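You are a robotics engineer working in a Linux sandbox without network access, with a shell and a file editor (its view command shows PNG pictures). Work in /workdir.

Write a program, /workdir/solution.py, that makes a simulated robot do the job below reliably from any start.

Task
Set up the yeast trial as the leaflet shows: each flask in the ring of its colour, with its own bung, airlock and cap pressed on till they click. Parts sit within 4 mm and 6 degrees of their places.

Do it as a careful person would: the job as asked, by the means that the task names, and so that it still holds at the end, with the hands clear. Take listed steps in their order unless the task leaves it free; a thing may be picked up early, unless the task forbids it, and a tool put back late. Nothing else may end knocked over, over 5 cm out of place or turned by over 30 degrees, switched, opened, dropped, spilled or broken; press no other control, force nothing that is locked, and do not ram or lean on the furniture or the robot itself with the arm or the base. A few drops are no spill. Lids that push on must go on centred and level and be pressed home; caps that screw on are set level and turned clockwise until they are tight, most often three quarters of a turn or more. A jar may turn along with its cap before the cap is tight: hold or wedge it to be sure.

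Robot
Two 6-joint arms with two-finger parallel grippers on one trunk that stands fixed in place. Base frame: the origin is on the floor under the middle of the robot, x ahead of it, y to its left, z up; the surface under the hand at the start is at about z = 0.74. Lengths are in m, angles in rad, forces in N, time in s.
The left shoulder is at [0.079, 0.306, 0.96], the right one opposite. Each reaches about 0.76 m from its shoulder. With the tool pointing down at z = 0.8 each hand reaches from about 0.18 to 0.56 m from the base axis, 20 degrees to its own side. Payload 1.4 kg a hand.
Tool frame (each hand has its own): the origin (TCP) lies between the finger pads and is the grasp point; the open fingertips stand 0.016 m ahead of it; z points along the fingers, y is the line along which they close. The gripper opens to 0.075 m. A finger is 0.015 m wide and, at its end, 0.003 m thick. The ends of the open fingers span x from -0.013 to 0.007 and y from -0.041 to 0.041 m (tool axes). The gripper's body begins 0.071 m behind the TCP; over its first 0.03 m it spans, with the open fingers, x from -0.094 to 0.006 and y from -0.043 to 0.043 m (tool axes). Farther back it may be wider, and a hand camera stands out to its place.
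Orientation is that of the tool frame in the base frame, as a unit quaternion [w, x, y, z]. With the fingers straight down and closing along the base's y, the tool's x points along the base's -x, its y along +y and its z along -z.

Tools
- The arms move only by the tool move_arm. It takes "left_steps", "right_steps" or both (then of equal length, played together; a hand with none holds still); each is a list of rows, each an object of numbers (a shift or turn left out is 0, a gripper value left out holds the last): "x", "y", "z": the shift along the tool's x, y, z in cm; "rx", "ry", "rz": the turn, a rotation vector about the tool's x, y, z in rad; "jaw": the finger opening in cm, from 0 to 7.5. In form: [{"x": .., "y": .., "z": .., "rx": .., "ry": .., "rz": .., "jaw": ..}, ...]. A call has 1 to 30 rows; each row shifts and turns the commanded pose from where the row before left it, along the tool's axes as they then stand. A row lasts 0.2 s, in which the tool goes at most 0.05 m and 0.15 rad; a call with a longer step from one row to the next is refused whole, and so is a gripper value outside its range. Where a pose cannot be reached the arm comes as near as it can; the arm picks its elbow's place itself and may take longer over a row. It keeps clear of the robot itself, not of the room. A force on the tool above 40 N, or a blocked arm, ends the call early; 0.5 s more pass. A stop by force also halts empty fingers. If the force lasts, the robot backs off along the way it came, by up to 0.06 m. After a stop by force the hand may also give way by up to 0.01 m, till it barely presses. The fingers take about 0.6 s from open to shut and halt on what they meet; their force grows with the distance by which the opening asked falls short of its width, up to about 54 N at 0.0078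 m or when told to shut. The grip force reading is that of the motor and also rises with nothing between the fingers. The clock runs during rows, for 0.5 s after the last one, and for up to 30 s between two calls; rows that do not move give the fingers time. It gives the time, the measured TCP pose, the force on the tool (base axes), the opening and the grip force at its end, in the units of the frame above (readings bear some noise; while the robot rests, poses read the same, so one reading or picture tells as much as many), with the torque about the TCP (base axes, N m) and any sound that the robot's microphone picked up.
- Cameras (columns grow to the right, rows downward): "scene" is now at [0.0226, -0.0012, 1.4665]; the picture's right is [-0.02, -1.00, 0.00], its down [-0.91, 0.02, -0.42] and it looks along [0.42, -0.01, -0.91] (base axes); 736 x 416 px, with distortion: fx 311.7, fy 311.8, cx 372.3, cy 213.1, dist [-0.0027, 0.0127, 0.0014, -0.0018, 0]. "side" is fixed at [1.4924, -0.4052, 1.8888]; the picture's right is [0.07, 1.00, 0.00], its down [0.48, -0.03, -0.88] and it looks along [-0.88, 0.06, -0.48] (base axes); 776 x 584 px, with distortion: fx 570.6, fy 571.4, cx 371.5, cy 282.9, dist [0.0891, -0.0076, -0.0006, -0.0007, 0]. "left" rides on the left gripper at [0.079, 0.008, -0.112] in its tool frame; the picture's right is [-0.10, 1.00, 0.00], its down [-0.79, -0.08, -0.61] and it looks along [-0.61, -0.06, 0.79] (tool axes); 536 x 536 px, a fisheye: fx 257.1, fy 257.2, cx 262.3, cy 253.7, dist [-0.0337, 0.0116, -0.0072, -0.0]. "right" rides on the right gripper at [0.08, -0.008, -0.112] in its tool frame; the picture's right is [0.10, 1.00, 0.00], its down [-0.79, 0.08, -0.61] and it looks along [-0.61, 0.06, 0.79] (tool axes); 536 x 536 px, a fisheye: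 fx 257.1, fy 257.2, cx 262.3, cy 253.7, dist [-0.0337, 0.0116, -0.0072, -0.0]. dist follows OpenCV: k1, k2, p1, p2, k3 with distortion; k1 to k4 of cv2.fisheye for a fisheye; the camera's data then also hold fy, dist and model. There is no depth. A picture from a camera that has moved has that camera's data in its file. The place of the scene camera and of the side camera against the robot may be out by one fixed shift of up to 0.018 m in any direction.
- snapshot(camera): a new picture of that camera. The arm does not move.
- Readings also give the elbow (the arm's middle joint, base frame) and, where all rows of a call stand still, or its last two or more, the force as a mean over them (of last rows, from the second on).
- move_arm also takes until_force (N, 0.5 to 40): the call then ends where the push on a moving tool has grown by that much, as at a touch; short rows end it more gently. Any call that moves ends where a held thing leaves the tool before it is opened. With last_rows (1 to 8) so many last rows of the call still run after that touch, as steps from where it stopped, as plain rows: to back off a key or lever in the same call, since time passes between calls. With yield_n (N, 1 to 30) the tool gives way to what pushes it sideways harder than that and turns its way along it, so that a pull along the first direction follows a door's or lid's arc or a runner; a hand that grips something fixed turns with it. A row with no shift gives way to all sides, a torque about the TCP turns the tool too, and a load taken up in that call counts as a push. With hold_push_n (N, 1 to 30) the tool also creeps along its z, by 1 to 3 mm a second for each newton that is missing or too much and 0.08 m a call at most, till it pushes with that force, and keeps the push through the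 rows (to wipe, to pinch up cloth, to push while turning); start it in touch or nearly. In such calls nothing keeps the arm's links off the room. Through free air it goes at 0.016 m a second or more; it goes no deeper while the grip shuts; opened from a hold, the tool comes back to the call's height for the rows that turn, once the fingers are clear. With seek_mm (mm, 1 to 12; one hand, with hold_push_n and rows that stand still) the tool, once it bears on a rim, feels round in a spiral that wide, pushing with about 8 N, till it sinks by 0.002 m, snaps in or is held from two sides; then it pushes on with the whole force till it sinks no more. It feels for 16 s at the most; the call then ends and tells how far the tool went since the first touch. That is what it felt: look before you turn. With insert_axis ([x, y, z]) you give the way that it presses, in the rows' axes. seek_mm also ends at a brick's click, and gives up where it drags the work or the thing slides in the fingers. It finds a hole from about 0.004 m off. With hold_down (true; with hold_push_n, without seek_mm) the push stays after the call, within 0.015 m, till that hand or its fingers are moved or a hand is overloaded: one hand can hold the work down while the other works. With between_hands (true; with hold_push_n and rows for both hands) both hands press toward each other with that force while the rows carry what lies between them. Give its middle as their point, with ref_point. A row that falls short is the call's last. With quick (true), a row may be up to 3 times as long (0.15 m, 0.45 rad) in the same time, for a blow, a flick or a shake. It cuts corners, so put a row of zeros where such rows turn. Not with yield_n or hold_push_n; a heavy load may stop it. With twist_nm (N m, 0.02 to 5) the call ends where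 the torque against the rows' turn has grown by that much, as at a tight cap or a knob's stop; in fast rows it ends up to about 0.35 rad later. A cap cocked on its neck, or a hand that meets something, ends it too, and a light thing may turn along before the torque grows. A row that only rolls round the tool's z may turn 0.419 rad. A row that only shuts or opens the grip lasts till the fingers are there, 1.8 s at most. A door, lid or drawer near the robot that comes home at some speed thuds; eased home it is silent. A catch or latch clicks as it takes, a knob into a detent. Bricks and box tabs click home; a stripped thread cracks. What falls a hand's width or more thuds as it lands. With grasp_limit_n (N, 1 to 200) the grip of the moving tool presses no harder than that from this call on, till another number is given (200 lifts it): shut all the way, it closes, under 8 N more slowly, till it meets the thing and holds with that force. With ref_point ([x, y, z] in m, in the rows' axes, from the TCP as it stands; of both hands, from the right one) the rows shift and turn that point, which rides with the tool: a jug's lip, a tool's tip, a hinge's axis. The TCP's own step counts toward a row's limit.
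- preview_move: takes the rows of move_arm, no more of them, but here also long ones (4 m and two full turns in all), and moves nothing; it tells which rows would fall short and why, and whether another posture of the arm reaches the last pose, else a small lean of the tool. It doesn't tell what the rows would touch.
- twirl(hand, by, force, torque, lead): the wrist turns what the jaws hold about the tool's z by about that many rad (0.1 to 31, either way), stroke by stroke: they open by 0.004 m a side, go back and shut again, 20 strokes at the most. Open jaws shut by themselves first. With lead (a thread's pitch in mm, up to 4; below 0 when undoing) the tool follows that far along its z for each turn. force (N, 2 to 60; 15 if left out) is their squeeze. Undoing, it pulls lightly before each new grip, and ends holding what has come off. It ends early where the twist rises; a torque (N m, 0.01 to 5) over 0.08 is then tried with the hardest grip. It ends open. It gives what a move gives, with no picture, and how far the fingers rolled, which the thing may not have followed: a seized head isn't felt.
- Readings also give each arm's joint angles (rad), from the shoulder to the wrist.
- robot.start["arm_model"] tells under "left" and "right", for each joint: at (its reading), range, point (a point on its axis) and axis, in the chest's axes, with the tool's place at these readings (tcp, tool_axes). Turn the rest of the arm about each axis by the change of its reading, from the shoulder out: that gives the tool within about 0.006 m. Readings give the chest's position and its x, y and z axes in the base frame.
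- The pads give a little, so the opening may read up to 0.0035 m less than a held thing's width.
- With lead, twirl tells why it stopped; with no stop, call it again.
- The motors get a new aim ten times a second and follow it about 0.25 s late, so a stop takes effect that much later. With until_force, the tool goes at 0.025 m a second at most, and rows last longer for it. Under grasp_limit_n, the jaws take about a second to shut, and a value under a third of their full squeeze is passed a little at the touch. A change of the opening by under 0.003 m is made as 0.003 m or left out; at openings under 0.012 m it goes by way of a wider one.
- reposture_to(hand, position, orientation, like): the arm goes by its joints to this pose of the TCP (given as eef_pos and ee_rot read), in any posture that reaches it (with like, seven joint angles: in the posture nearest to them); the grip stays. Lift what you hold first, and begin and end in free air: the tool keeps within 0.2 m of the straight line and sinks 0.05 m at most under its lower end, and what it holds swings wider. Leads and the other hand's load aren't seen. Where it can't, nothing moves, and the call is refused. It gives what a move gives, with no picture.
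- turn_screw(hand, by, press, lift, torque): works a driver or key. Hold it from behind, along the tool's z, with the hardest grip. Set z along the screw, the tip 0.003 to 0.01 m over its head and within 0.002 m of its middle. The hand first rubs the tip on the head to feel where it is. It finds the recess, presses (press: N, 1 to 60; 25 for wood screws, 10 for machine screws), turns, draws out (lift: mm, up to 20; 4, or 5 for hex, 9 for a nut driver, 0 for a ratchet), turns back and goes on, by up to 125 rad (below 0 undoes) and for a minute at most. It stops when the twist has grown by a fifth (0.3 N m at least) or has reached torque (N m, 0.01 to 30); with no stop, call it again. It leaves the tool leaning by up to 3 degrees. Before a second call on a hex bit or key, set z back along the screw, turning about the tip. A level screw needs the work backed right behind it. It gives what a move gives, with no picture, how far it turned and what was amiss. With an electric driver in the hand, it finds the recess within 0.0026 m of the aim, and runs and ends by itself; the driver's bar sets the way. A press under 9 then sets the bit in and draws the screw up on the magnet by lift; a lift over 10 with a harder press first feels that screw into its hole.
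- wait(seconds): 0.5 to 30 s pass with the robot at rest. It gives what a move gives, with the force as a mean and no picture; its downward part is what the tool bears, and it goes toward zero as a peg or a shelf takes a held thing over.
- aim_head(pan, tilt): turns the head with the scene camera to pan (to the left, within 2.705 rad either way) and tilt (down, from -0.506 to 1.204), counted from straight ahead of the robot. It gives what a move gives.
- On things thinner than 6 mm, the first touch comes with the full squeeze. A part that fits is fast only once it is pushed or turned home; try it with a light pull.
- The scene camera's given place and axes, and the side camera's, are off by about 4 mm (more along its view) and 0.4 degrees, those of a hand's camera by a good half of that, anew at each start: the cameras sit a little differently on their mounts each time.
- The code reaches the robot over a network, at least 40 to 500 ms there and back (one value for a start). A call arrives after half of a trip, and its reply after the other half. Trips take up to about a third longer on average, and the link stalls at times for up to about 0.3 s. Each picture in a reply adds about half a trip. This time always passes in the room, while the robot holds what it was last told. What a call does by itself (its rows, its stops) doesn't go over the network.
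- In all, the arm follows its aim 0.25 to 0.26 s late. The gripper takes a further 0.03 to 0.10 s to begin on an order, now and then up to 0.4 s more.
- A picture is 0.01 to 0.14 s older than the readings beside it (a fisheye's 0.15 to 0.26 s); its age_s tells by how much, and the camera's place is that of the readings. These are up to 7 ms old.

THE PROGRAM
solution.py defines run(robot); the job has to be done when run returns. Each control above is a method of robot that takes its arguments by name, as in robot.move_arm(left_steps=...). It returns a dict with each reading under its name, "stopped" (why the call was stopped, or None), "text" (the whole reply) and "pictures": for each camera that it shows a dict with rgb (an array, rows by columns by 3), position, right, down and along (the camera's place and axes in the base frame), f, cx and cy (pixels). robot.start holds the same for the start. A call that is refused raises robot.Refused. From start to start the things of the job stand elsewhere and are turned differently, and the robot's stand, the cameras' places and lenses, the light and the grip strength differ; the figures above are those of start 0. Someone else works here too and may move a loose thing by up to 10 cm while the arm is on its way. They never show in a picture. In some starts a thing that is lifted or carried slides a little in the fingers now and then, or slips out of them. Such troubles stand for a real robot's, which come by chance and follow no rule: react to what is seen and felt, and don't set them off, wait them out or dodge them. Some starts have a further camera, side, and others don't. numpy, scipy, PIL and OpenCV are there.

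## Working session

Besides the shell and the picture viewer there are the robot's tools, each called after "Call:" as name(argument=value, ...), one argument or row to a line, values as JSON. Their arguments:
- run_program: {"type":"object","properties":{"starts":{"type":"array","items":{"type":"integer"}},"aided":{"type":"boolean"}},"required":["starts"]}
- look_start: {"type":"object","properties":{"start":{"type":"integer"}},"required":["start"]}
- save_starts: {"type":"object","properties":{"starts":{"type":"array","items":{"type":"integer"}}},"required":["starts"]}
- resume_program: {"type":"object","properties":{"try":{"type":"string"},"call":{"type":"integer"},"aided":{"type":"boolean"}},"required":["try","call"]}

Start 0 reads:
time: 0.0
left_eef_pos: [0.3009, 0.398, 0.9595]
left_ee_rot: [0.0, -0.002, 1.0, 0.007]
left_wrist_force: [0.2, -0.3, -0.3]
left_torque: [0.02, 0.0, 0.01]
left_opening: 0.075
left_finger_force: 0.1
left_joint angles: [-0.325, 0.11, 0.0, 1.791, 1.236, 1.585, -0.321]
left_elbow: [0.107, 0.3159, 1.2222]
right_eef_pos: [0.297, -0.2596, 0.9604]
right_ee_rot: [0.001, 0.0, 1.0, 0.004]
right_wrist_force: [-0.5, 0.2, -0.1]
right_torque: [0.01, -0.03, 0.0]
right_opening: 0.075
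right_finger_force: 0.1
right_joint angles: [0.138, 0.045, 0.0, 1.855, 1.237, 1.564, 0.138]
right_elbow: [0.0919, -0.296, 1.2239]
chest position: [0.0, -0.0, 0.9599]
chest axes: [[1.0, 0.0, 0.0], [0.0, 1.0, 0.0], [0.0, 0.0, 1.0]]
head pan, tilt: [-0.017, 1.136]
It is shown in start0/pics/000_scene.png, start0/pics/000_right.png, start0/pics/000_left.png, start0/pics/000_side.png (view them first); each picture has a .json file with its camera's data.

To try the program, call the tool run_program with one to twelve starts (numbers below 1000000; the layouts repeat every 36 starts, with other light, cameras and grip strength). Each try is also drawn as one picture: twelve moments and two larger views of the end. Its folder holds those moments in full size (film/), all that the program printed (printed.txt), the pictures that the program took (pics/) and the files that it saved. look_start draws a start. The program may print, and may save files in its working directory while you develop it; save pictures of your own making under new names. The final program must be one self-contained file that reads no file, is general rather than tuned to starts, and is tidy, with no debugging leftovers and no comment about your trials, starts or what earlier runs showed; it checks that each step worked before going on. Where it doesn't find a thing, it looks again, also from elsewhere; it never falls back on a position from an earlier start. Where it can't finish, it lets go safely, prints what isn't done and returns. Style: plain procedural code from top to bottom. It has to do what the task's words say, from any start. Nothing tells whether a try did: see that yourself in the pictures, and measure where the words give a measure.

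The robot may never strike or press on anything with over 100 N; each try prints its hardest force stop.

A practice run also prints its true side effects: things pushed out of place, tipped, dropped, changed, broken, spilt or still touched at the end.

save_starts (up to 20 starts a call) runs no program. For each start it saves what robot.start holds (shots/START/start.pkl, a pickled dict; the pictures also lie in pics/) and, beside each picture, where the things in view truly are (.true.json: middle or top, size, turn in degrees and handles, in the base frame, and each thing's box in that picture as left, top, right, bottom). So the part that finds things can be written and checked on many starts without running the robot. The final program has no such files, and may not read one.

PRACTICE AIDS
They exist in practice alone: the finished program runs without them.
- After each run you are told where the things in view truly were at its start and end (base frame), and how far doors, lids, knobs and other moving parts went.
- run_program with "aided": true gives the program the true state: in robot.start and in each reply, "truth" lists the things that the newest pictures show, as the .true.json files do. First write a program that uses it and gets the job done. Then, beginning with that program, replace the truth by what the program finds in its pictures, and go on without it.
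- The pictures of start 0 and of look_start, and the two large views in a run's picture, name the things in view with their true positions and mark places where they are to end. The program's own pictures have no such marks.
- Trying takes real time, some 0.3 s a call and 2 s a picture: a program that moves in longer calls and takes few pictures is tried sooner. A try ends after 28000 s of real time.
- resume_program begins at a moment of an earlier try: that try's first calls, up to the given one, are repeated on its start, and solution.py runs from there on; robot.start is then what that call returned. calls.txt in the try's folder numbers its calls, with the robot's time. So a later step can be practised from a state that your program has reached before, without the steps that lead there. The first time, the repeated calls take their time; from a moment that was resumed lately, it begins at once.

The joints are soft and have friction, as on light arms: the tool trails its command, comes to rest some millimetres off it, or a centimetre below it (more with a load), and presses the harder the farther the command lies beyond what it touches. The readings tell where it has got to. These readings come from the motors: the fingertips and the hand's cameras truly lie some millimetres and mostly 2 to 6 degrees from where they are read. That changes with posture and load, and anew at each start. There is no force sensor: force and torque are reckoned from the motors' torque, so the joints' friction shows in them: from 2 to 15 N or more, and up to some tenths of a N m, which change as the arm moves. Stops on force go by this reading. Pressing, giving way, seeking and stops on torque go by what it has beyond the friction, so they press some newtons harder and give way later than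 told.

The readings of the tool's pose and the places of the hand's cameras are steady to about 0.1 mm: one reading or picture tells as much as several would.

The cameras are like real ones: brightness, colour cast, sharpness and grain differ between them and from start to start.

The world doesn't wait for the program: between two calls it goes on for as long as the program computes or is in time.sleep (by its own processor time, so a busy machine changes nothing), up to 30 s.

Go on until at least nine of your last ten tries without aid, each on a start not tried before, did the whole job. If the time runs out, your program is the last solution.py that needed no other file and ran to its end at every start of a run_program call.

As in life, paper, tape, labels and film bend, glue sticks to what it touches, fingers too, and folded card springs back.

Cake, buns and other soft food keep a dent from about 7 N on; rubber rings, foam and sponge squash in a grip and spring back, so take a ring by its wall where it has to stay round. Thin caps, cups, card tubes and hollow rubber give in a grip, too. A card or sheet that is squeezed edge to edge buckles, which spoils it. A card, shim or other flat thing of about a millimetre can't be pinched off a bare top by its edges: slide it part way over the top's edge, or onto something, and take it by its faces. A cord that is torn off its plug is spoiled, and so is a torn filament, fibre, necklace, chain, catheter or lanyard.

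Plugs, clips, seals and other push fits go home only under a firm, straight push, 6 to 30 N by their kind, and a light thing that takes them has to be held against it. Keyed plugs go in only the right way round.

```bash
cd /workdir; ls -laR . | head -50; cat start0/pics/*.json; nproc; free -g; python3 -c "import numpy, scipy, cv2, PIL; print(numpy.__version__, scipy.__version__, cv2.__version__, PIL.__version__)"; python3 --version; pip list 2>/dev/null
```

```text
.:
total 16
drwxr-xr-x  4 agent agent 4096 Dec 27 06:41 .
drwxr-xr-x 22 root  root  4096 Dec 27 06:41 ..
drwxr-xr-x  2 agent agent 4096 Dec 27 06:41 pics
drwxr-xr-x  3 agent agent 4096 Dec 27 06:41 start0

./pics:
total 8
drwxr-xr-x 2 agent agent 4096 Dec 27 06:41 .
drwxr-xr-x 4 agent agent 4096 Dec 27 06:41 ..

./start0:
total 12
drwxr-xr-x 3 agent agent 4096 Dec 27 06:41 .
drwxr-xr-x 4 agent agent 4096 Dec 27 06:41 ..
drwxr-xr-x 2 agent agent 4096 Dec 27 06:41 pics

./start0/pics:
total 1944
drwxr-xr-x 2 agent agent   4096 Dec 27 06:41 .
drwxr-xr-x 3 agent agent   4096 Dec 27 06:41 ..
-rw-r--r-- 1 agent agent    271 Jan  1  1970 000_left.json
-rw-r--r-- 1 agent agent 392030 Jan  1  1970 000_left.png
-rw-r--r-- 1 agent agent    273 Jan  1  1970 000_right.json
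-rw-r--r-- 1 agent agent 441544 Jan  1  1970 000_right.png
-rw-r--r-- 1 agent agent    278 Jan  1  1970 000_scene.json
-rw-r--r-- 1 agent agent 417342 Jan  1  1970 000_scene.png
-rw-r--r-- 1 agent agent    276 Jan  1  1970 000_side.json
-rw-r--r-- 1 agent agent 709132 Jan  1  1970 000_side.png
{"position": [0.2209, 0.4038, 1.0716], "right": [0.094, 0.9955, 0.0144], "down": [0.7888, -0.0833, 0.609], "along": [0.6074, -0.0459, -0.793], "f": 257.1, "cx": 262.3, "cy": 253.7, "fy": 257.2, "dist": [-0.0337, 0.0116, -0.0072, -0.0], "model": "fisheye", "age_s": 0.209}{"position": [0.2173, -0.2682, 1.0729], "right": [-0.0983, 0.9951, 0.008], "down": [0.7872, 0.0727, 0.6125], "along": [0.6089, 0.0664, -0.7905], "f": 257.1, "cx": 262.3, "cy": 253.7, "fy": 257.2, "dist": [-0.0337, 0.0116, -0.0072, -0.0], "model": "fisheye", "age_s": 0.187}{"position": [0.0226, -0.0012, 1.4665], "right": [-0.0172, -0.9999, 0.0], "down": [-0.9069, 0.0156, -0.4211], "along": [0.4211, -0.0073, -0.907], "f": 311.7, "cx": 372.3, "cy": 213.1, "fy": 311.8, "dist": [-0.0027, 0.0127, 0.0014, -0.0018, 0], "model": "radial", "age_s": 0.035}{"position": [1.4924, -0.4052, 1.8888], "right": [0.0719, 0.9974, 0.0], "down": [0.477, -0.0344, -0.8782], "along": [-0.876, 0.0632, -0.4782], "f": 570.6, "cx": 371.5, "cy": 282.9, "fy": 571.4, "dist": [0.0891, -0.0076, -0.0006, -0.0007, 0], "model": "radial", "age_s": 0.054}2
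               total        used        free      shared  buff/cache   available
Mem:               3           0           3           0           0           3
Swap:              0           0           0
2.3.5 1.16.1 4.12.0 12.3.0
Python 3.13.15
```

View /workdir/start0/pics/000_scene.png

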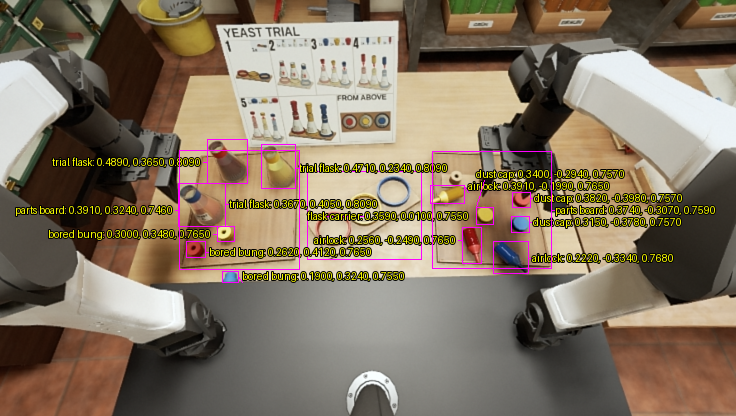

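View /workdir/start0/pics/000_right.png

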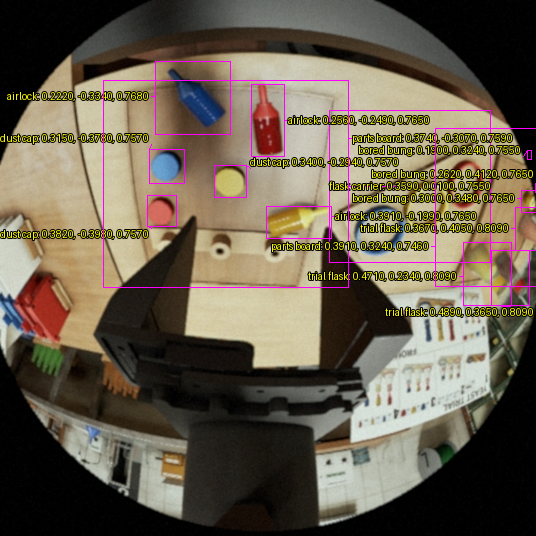

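View /workdir/start0/pics/000_left.png

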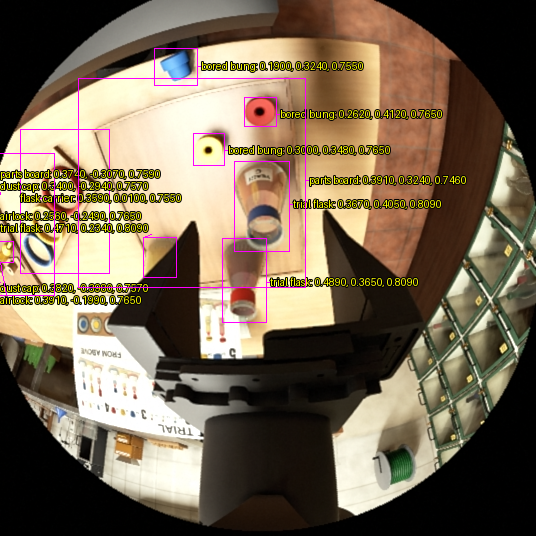

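View /workdir/start0/pics/000_side.png

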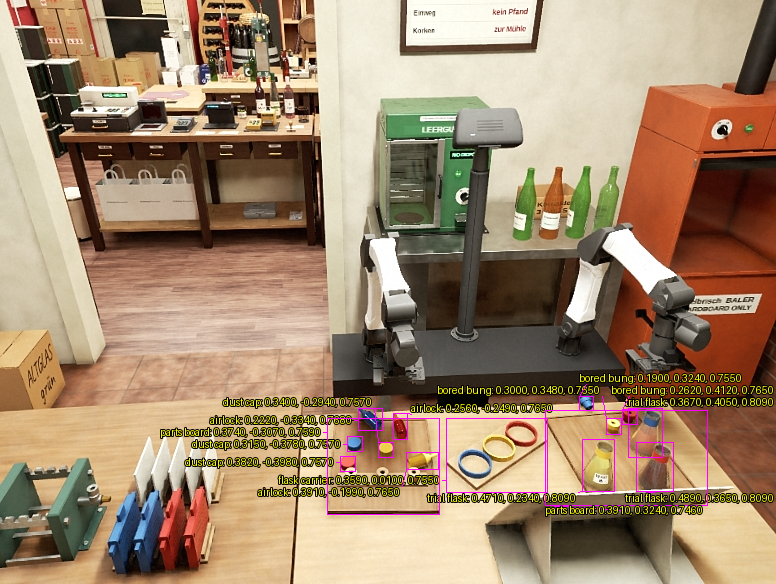

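Call:
save_starts(
  starts=[0,1,2,3,4,5,6,7,8,9,10,11,12,13,14,15,16,17,18,19],
)

```text
shots/0: start.pkl, pics/000_scene.true.json, pics/000_right.true.json, pics/000_left.true.json, pics/000_side.true.json
shots/1: start.pkl, pics/000_scene.true.json, pics/000_right.true.json, pics/000_left.true.json, pics/000_side.true.json
shots/2: start.pkl, pics/000_scene.true.json, pics/000_right.true.json, pics/000_left.true.json, pics/000_side.true.json
shots/3: start.pkl, pics/000_scene.true.json, pics/000_right.true.json, pics/000_left.true.json, pics/000_side.true.json
shots/4: start.pkl, pics/000_scene.true.json, pics/000_right.true.json, pics/000_left.true.json, pics/000_side.true.json
shots/5: start.pkl, pics/000_scene.true.json, pics/000_right.true.json, pics/000_left.true.json, pics/000_side.true.json
shots/6: start.pkl, pics/000_scene.true.json, pics/000_right.true.json, pics/000_left.true.json, pics/000_side.true.json
shots/7: start.pkl, pics/000_scene.true.json, pics/000_right.true.json, pics/000_left.true.json, pics/000_side.true.json
shots/8: start.pkl, pics/000_scene.true.json, pics/000_right.true.json, pics/000_left.true.json, pics/000_side.true.json
shots/9: start.pkl, pics/000_scene.true.json, pics/000_right.true.json, pics/000_left.true.json, pics/000_side.true.json
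shots/10: start.pkl, pics/000_scene.true.json, pics/000_right.true.json, pics/000_left.true.json, pics/000_side.true.json
shots/11: start.pkl, pics/000_scene.true.json, pics/000_right.true.json, pics/000_left.true.json, pics/000_side.true.json
shots/12: start.pkl, pics/000_scene.true.json, pics/000_right.true.json, pics/000_left.true.json, pics/000_side.true.json
shots/13: start.pkl, pics/000_scene.true.json, pics/000_right.true.json, pics/000_left.true.json, pics/000_side.true.json
shots/14: start.pkl, pics/000_scene.true.json, pics/000_right.true.json, pics/000_left.true.json, pics/000_side.true.json
shots/15: start.pkl, pics/000_scene.true.json, pics/000_right.true.json, pics/000_left.true.json, pics/000_side.true.json
shots/16: start.pkl, pics/000_scene.true.json, pics/000_right.true.json, pics/000_left.true.json, pics/000_side.true.json
shots/17: start.pkl, pics/000_scene.true.json, pics/000_right.true.json, pics/000_left.true.json, pics/000_side.true.json
shots/18: start.pkl, pics/000_scene.true.json, pics/000_right.true.json, pics/000_left.true.json, pics/000_side.true.json
shots/19: start.pkl, pics/000_scene.true.json, pics/000_right.true.json, pics/000_left.true.json, pics/000_side.true.json
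```

```bash
cd /workdir; ls shots/0 shots/0/pics; cat shots/0/pics/000_scene.true.json; python3 -c "
import pickle
d=pickle.load(open('shots/0/start.pkl','rb'))
for k,v in d.items():
    if k=='pictures':
        for c,p in v.items(): print(c,{a:(b.shape if a=='rgb' else b) for a,b in p.items()})
    else: print(k,':',v)
"
```

```text
shots/0:
pics
start.pkl

shots/0/pics:
000_left.json
000_left.png
000_left.true.json
000_right.json
000_right.png
000_right.true.json
000_scene.json
000_scene.png
000_scene.true.json
000_side.json
000_side.png
000_side.true.json
{"time_s": 0.0, "things": [{"name": "flask carrier", "centre": [0.359, 0.01, 0.755], "size": [0.28, 0.11, 0.03], "yaw": -57.0, "tilt": 0, "foot_top_z": [0.74, 0.77], "box": [307, 171, 421, 259]}, {"name": "trial flask", "centre": [0.489, 0.365, 0.809], "size": [0.072, 0.072, 0.12], "yaw": 149.0, "tilt": 0, "foot_top_z": [0.749, 0.869], "box": [207, 139, 247, 183]}, {"name": "trial flask", "centre": [0.471, 0.234, 0.809], "size": [0.072, 0.072, 0.12], "yaw": 74.0, "tilt": 0, "foot_top_z": [0.749, 0.869], "box": [261, 144, 295, 188]}, {"name": "trial flask", "centre": [0.367, 0.405, 0.809], "size": [0.072, 0.072, 0.12], "yaw": -87.0, "tilt": 0, "foot_top_z": [0.749, 0.869], "box": [178, 183, 225, 226]}, {"name": "bored bung", "centre": [0.262, 0.412, 0.765], "size": [0.034, 0.032, 0.032], "yaw": -100.0, "tilt": 0, "foot_top_z": [0.749, 0.781], "box": [186, 241, 205, 257]}, {"name": "airlock", "centre": [0.256, -0.249, 0.765], "size": [0.032, 0.032, 0.086], "yaw": -73.0, "tilt": 90, "foot_top_z": [0.749, 0.781], "box": [462, 227, 481, 263]}, {"name": "dust cap", "centre": [0.382, -0.398, 0.757], "size": [0.04, 0.04, 0.016], "yaw": -92.0, "tilt": 0, "foot_top_z": [0.749, 0.765], "box": [512, 192, 530, 207]}, {"name":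 "bored bung", "centre": [0.3, 0.348, 0.765], "size": [0.034, 0.032, 0.032], "yaw": 79.0, "tilt": 0, "foot_top_z": [0.749, 0.781], "box": [217, 226, 234, 241]}, {"name": "airlock", "centre": [0.391, -0.199, 0.765], "size": [0.032, 0.032, 0.086], "yaw": -78.0, "tilt": 90, "foot_top_z": [0.749, 0.781], "box": [430, 185, 464, 203]}, {"name": "dust cap", "centre": [0.34, -0.294, 0.757], "size": [0.04, 0.04, 0.016], "yaw": -112.0, "tilt": 0, "foot_top_z": [0.749, 0.765], "box": [476, 207, 493, 224]}, {"name": "bored bung", "centre": [0.19, 0.324, 0.755], "size": [0.034, 0.032, 0.032], "yaw": 138.0, "tilt": 75, "foot_top_z": [0.731, 0.78], "box": [222, 271, 238, 282]}, {"name": "airlock", "centre": [0.222, -0.334, 0.768], "size": [0.032, 0.032, 0.086], "yaw": 37.0, "tilt": 95, "foot_top_z": [0.749, 0.788], "box": [493, 241, 528, 273]}, {"name": "dust cap", "centre": [0.315, -0.378, 0.757], "size": [0.04, 0.04, 0.016], "yaw": -94.0, "tilt": 0, "foot_top_z": [0.749, 0.765], "box": [511, 216, 529, 232]}, {"name": "parts board", "centre": [0.374, -0.307, 0.759], "size": [0.27, 0.32, 0.039], "yaw": -94.0, "tilt": 0, "foot_top_z": [0.74, 0.779], "box": [432, 151, 551, 268]}, {"name": "parts board", "centre": [0.391, 0.324, 0.746], "size": [0.27, 0.32, 0.013], "yaw": -87.0, "tilt": 0, "foot_top_z": [0.74, 0.753], "box": [179, 150, 299, 269]}]}stopped : None
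text : time: 0.0
left_eef_pos: [0.3009, 0.398, 0.9595]
left_ee_rot: [0.0, -0.002, 1.0, 0.007]
left_wrist_force: [0.2, -0.3, -0.3]
left_torque: [0.02, 0.0, 0.01]
left_opening: 0.075
left_finger_force: 0.1
left_joint angles: [-0.325, 0.11, 0.0, 1.791, 1.236, 1.585, -0.321]
left_elbow: [0.107, 0.3159, 1.2222]
right_eef_pos: [0.297, -0.2596, 0.9604]
right_ee_rot: [0.001, 0.0, 1.0, 0.004]
right_wrist_force: [-0.5, 0.2, -0.1]
right_torque: [0.01, -0.03, 0.0]
right_opening: 0.075
right_finger_force: 0.1
right_joint angles: [0.138, 0.045, 0.0, 1.855, 1.237, 1.564, 0.138]
right_elbow: [0.0919, -0.296, 1.2239]
chest position: [0.0, -0.0, 0.9599]
chest axes: [[1.0, 0.0, 0.0], [0.0, 1.0, 0.0], [0.0, 0.0, 1.0]]
head pan, tilt: [-0.017, 1.136]
time : 0.0
left_eef_pos : [0.3009, 0.398, 0.9595]
left_ee_rot : [0.0, -0.002, 1.0, 0.007]
left_wrist_force : [0.2, -0.3, -0.3]
left_torque : [0.02, 0.0, 0.01]
left_opening : 0.075
left_finger_force : 0.1
left_joint angles : [-0.325, 0.11, 0.0, 1.791, 1.236, 1.585, -0.321]
left_elbow : [0.107, 0.3159, 1.2222]
right_eef_pos : [0.297, -0.2596, 0.9604]
right_ee_rot : [0.001, 0.0, 1.0, 0.004]
right_wrist_force : [-0.5, 0.2, -0.1]
right_torque : [0.01, -0.03, 0.0]
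right_opening : 0.075
right_finger_force : 0.1
right_joint angles : [0.138, 0.045, 0.0, 1.855, 1.237, 1.564, 0.138]
right_elbow : [0.0919, -0.296, 1.2239]
chest position : [0.0, -0.0, 0.9599]
chest axes : [[1.0, 0.0, 0.0], [0.0, 1.0, 0.0], [0.0, 0.0, 1.0]]
head pan, tilt : [-0.017, 1.136]
scene {'position': array([ 2.2600e-02, -1.2000e-03,  1.4665e+00]), 'right': array([-0.0172, -0.9999,  0.    ]), 'down': array([-0.9069,  0.0156, -0.4211]), 'along': array([ 0.4211, -0.0073, -0.907 ]), 'f': 311.7, 'cx': 372.3, 'cy': 213.1, 'fy': 311.8, 'dist': array([-0.0027,  0.0127,  0.0014, -0.0018,  0.    ]), 'model': 'radial', 'age_s': 0.035, 'rgb': (416, 736, 3)}
right {'position': array([ 0.2173, -0.2682,  1.0729]), 'right': array([-0.0983,  0.9951,  0.008 ]), 'down': array([0.7872, 0.0727, 0.6125]), 'along': array([ 0.6089,  0.0664, -0.7905]), 'f': 257.1, 'cx': 262.3, 'cy': 253.7, 'fy': 257.2, 'dist': array([-0.0337,  0.0116, -0.0072, -0.    ]), 'model': 'fisheye', 'age_s': 0.187, 'rgb': (536, 536, 3)}
left {'position': array([0.2209, 0.4038, 1.0716]), 'right': array([0.094 , 0.9955, 0.0144]), 'down': array([ 0.7888, -0.0833,  0.609 ]), 'along': array([ 0.6074, -0.0459, -0.793 ]), 'f': 257.1, 'cx': 262.3, 'cy': 253.7, 'fy': 257.2, 'dist': array([-0.0337,  0.0116, -0.0072, -0.    ]), 'model': 'fisheye', 'age_s': 0.209, 'rgb': (536, 536, 3)}
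side {'position': array([ 1.4924, -0.4052,  1.8888]), 'right': array([0.0719, 0.9974, 0.    ]), 'down': array([ 0.477 , -0.0344, -0.8782]), 'along': array([-0.876 ,  0.0632, -0.4782]), 'f': 570.6, 'cx': 371.5, 'cy': 282.9, 'fy': 571.4, 'dist': array([ 0.0891, -0.0076, -0.0006, -0.0007,  0.    ]), 'model': 'radial', 'age_s': 0.054, 'rgb': (584, 776, 3)}
arm_model : {'left': {'at': [-0.32481, 0.11048, 0.0, 1.79088, 1.23657, 1.58441, -0.32149], 'range': [[-2.58309, 3.01942], [-1.53589, 2.05949], [0.0, 0.0], [0.03491, 3.05433], [-1.53589, 1.53589], [0.03491, 3.10669], [-2.05949, 2.05949]], 'point': [[0.06, 0.3, -0.0409], [0.079, 0.3064, 0.0], [0.079, 0.3064, 0.0], [0.1065, 0.3156, 0.2624], [0.3446, 0.3958, 0.2396], [0.3823, 0.4085, 0.1658], [0.3448, 0.3964, 0.1303]], 'axis': [[0.0, 0.0, -1.0], [-0.3191, 0.9477, 0.0], [0.0, 0.0, 0.0], [-0.3191, 0.9477, 0.0], [-0.3191, 0.9477, 0.0], [0.9477, 0.3191, 0.0037], [0.0008, -0.0141, 0.9999]], 'slides': [False, False, False, False, False, False, False], 'tcp': [0.3007, 0.3981, -0.0006], 'tool_axes': [[-1.0, -0.0034, 0.0008], [-0.0034, 0.9999, 0.0141], [-0.0008, 0.0141, -0.9999]]}, 'right': {'at': [0.13823, 0.0459, 0.0, 1.85563, 1.23744, 1.56347, 0.13806], 'range': [[-2.58309, 3.01942], [-1.53589, 2.05949], [0.0, 0.0], [0.03491, 3.05433], [-1.53589, 1.53589], [0.03491, 3.10669], [-2.05949, 2.05949]], 'point': [[0.06, -0.3, -0.0409], [0.0798, -0.2972, 0.0], [0.0798, -0.2972, 0.0], [0.0918, -0.2955, 0.2637], [0.3406, -0.2609, 0.2409], [0.3799, -0.2555, 0.167], [0.3409, -0.2607, 0.1316]], 'axis': [[0.0, 0.0, 1.0], [-0.1378, 0.9905, 0.0], [0.0, 0.0, 0.0], [-0.1378, 0.9905, 0.0], [-0.1378, 0.9905, 0.0], [-0.9905, -0.1378, -0.0025], [0.0015, 0.0077, -1.0]], 'slides': [False, False, False, False, False, False, False], 'tcp': [0.2971, -0.2597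, 0.0005], 'tool_axes': [[-1.0, -0.0002, -0.0015], [-0.0002, 1.0, 0.0077], [0.0015, 0.0077, -1.0]]}}
```

Call:
save_starts(
  starts=[20,21,22,23,24,25,26,27,28,29,30,31,32,33,34,35],
)

```text
shots/20: start.pkl, pics/000_scene.true.json, pics/000_right.true.json, pics/000_left.true.json, pics/000_side.true.json
shots/21: start.pkl, pics/000_scene.true.json, pics/000_right.true.json, pics/000_left.true.json, pics/000_side.true.json
shots/22: start.pkl, pics/000_scene.true.json, pics/000_right.true.json, pics/000_left.true.json, pics/000_side.true.json
shots/23: start.pkl, pics/000_scene.true.json, pics/000_right.true.json, pics/000_left.true.json, pics/000_side.true.json
shots/24: start.pkl, pics/000_scene.true.json, pics/000_right.true.json, pics/000_left.true.json, pics/000_side.true.json
shots/25: start.pkl, pics/000_scene.true.json, pics/000_right.true.json, pics/000_left.true.json, pics/000_side.true.json
shots/26: start.pkl, pics/000_scene.true.json, pics/000_right.true.json, pics/000_left.true.json, pics/000_side.true.json
shots/27: start.pkl, pics/000_scene.true.json, pics/000_right.true.json, pics/000_left.true.json, pics/000_side.true.json
shots/28: start.pkl, pics/000_scene.true.json, pics/000_right.true.json, pics/000_left.true.json, pics/000_side.true.json
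shots/29: start.pkl, pics/000_scene.true.json, pics/000_right.true.json, pics/000_left.true.json, pics/000_side.true.json
shots/30: start.pkl, pics/000_scene.true.json, pics/000_right.true.json, pics/000_left.true.json, pics/000_side.true.json
shots/31: start.pkl, pics/000_scene.true.json, pics/000_right.true.json, pics/000_left.true.json, pics/000_side.true.json
shots/32: start.pkl, pics/000_scene.true.json, pics/000_right.true.json, pics/000_left.true.json, pics/000_side.true.json
shots/33: start.pkl, pics/000_scene.true.json, pics/000_right.true.json, pics/000_left.true.json, pics/000_side.true.json
shots/34: start.pkl, pics/000_scene.true.json, pics/000_right.true.json, pics/000_left.true.json, pics/000_side.true.json
shots/35: start.pkl, pics/000_scene.true.json, pics/000_right.true.json, pics/000_left.true.json, pics/000_side.true.json
```

```bash
cd /workdir; mkdir -p view; cat > montage.py <<'E'
import pickle, numpy as np, cv2, sys
for part in range(3):
    ims=[]
    for s in range(part*12,part*12+12):
        d=pickle.load(open(f'shots/{s}/start.pkl','rb'))
        im=d['pictures']['scene']['rgb'][:,:,::-1].copy()
        cv2.putText(im,str(s)+(' side' if 'side' in d['pictures'] else ''),(5,25),0,0.8,(0,255,0),2)
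        ims.append(cv2.resize(im,(660,373),interpolation=cv2.INTER_AREA))
    m=np.vstack([np.hstack(ims[i*3:i*3+3]) for i in range(4)])
    cv2.imwrite(f'view/m{part}.png',m)
d=pickle.load(open(f'shots/0/start.pkl','rb'))
im=d['pictures']['scene']['rgb'][:,:,::-1]
cv2.imwrite('view/leaf.png',cv2.resize(im[10:160,200:410],None,fx=6,fy=6,interpolation=cv2.INTER_CUBIC))
cv2.imwrite('view/tab.png',cv2.resize(im[120:300,160:570],None,fx=4,fy=4,interpolation=cv2.INTER_CUBIC))
E
python3 montage.py
```

```text
(no output)
```

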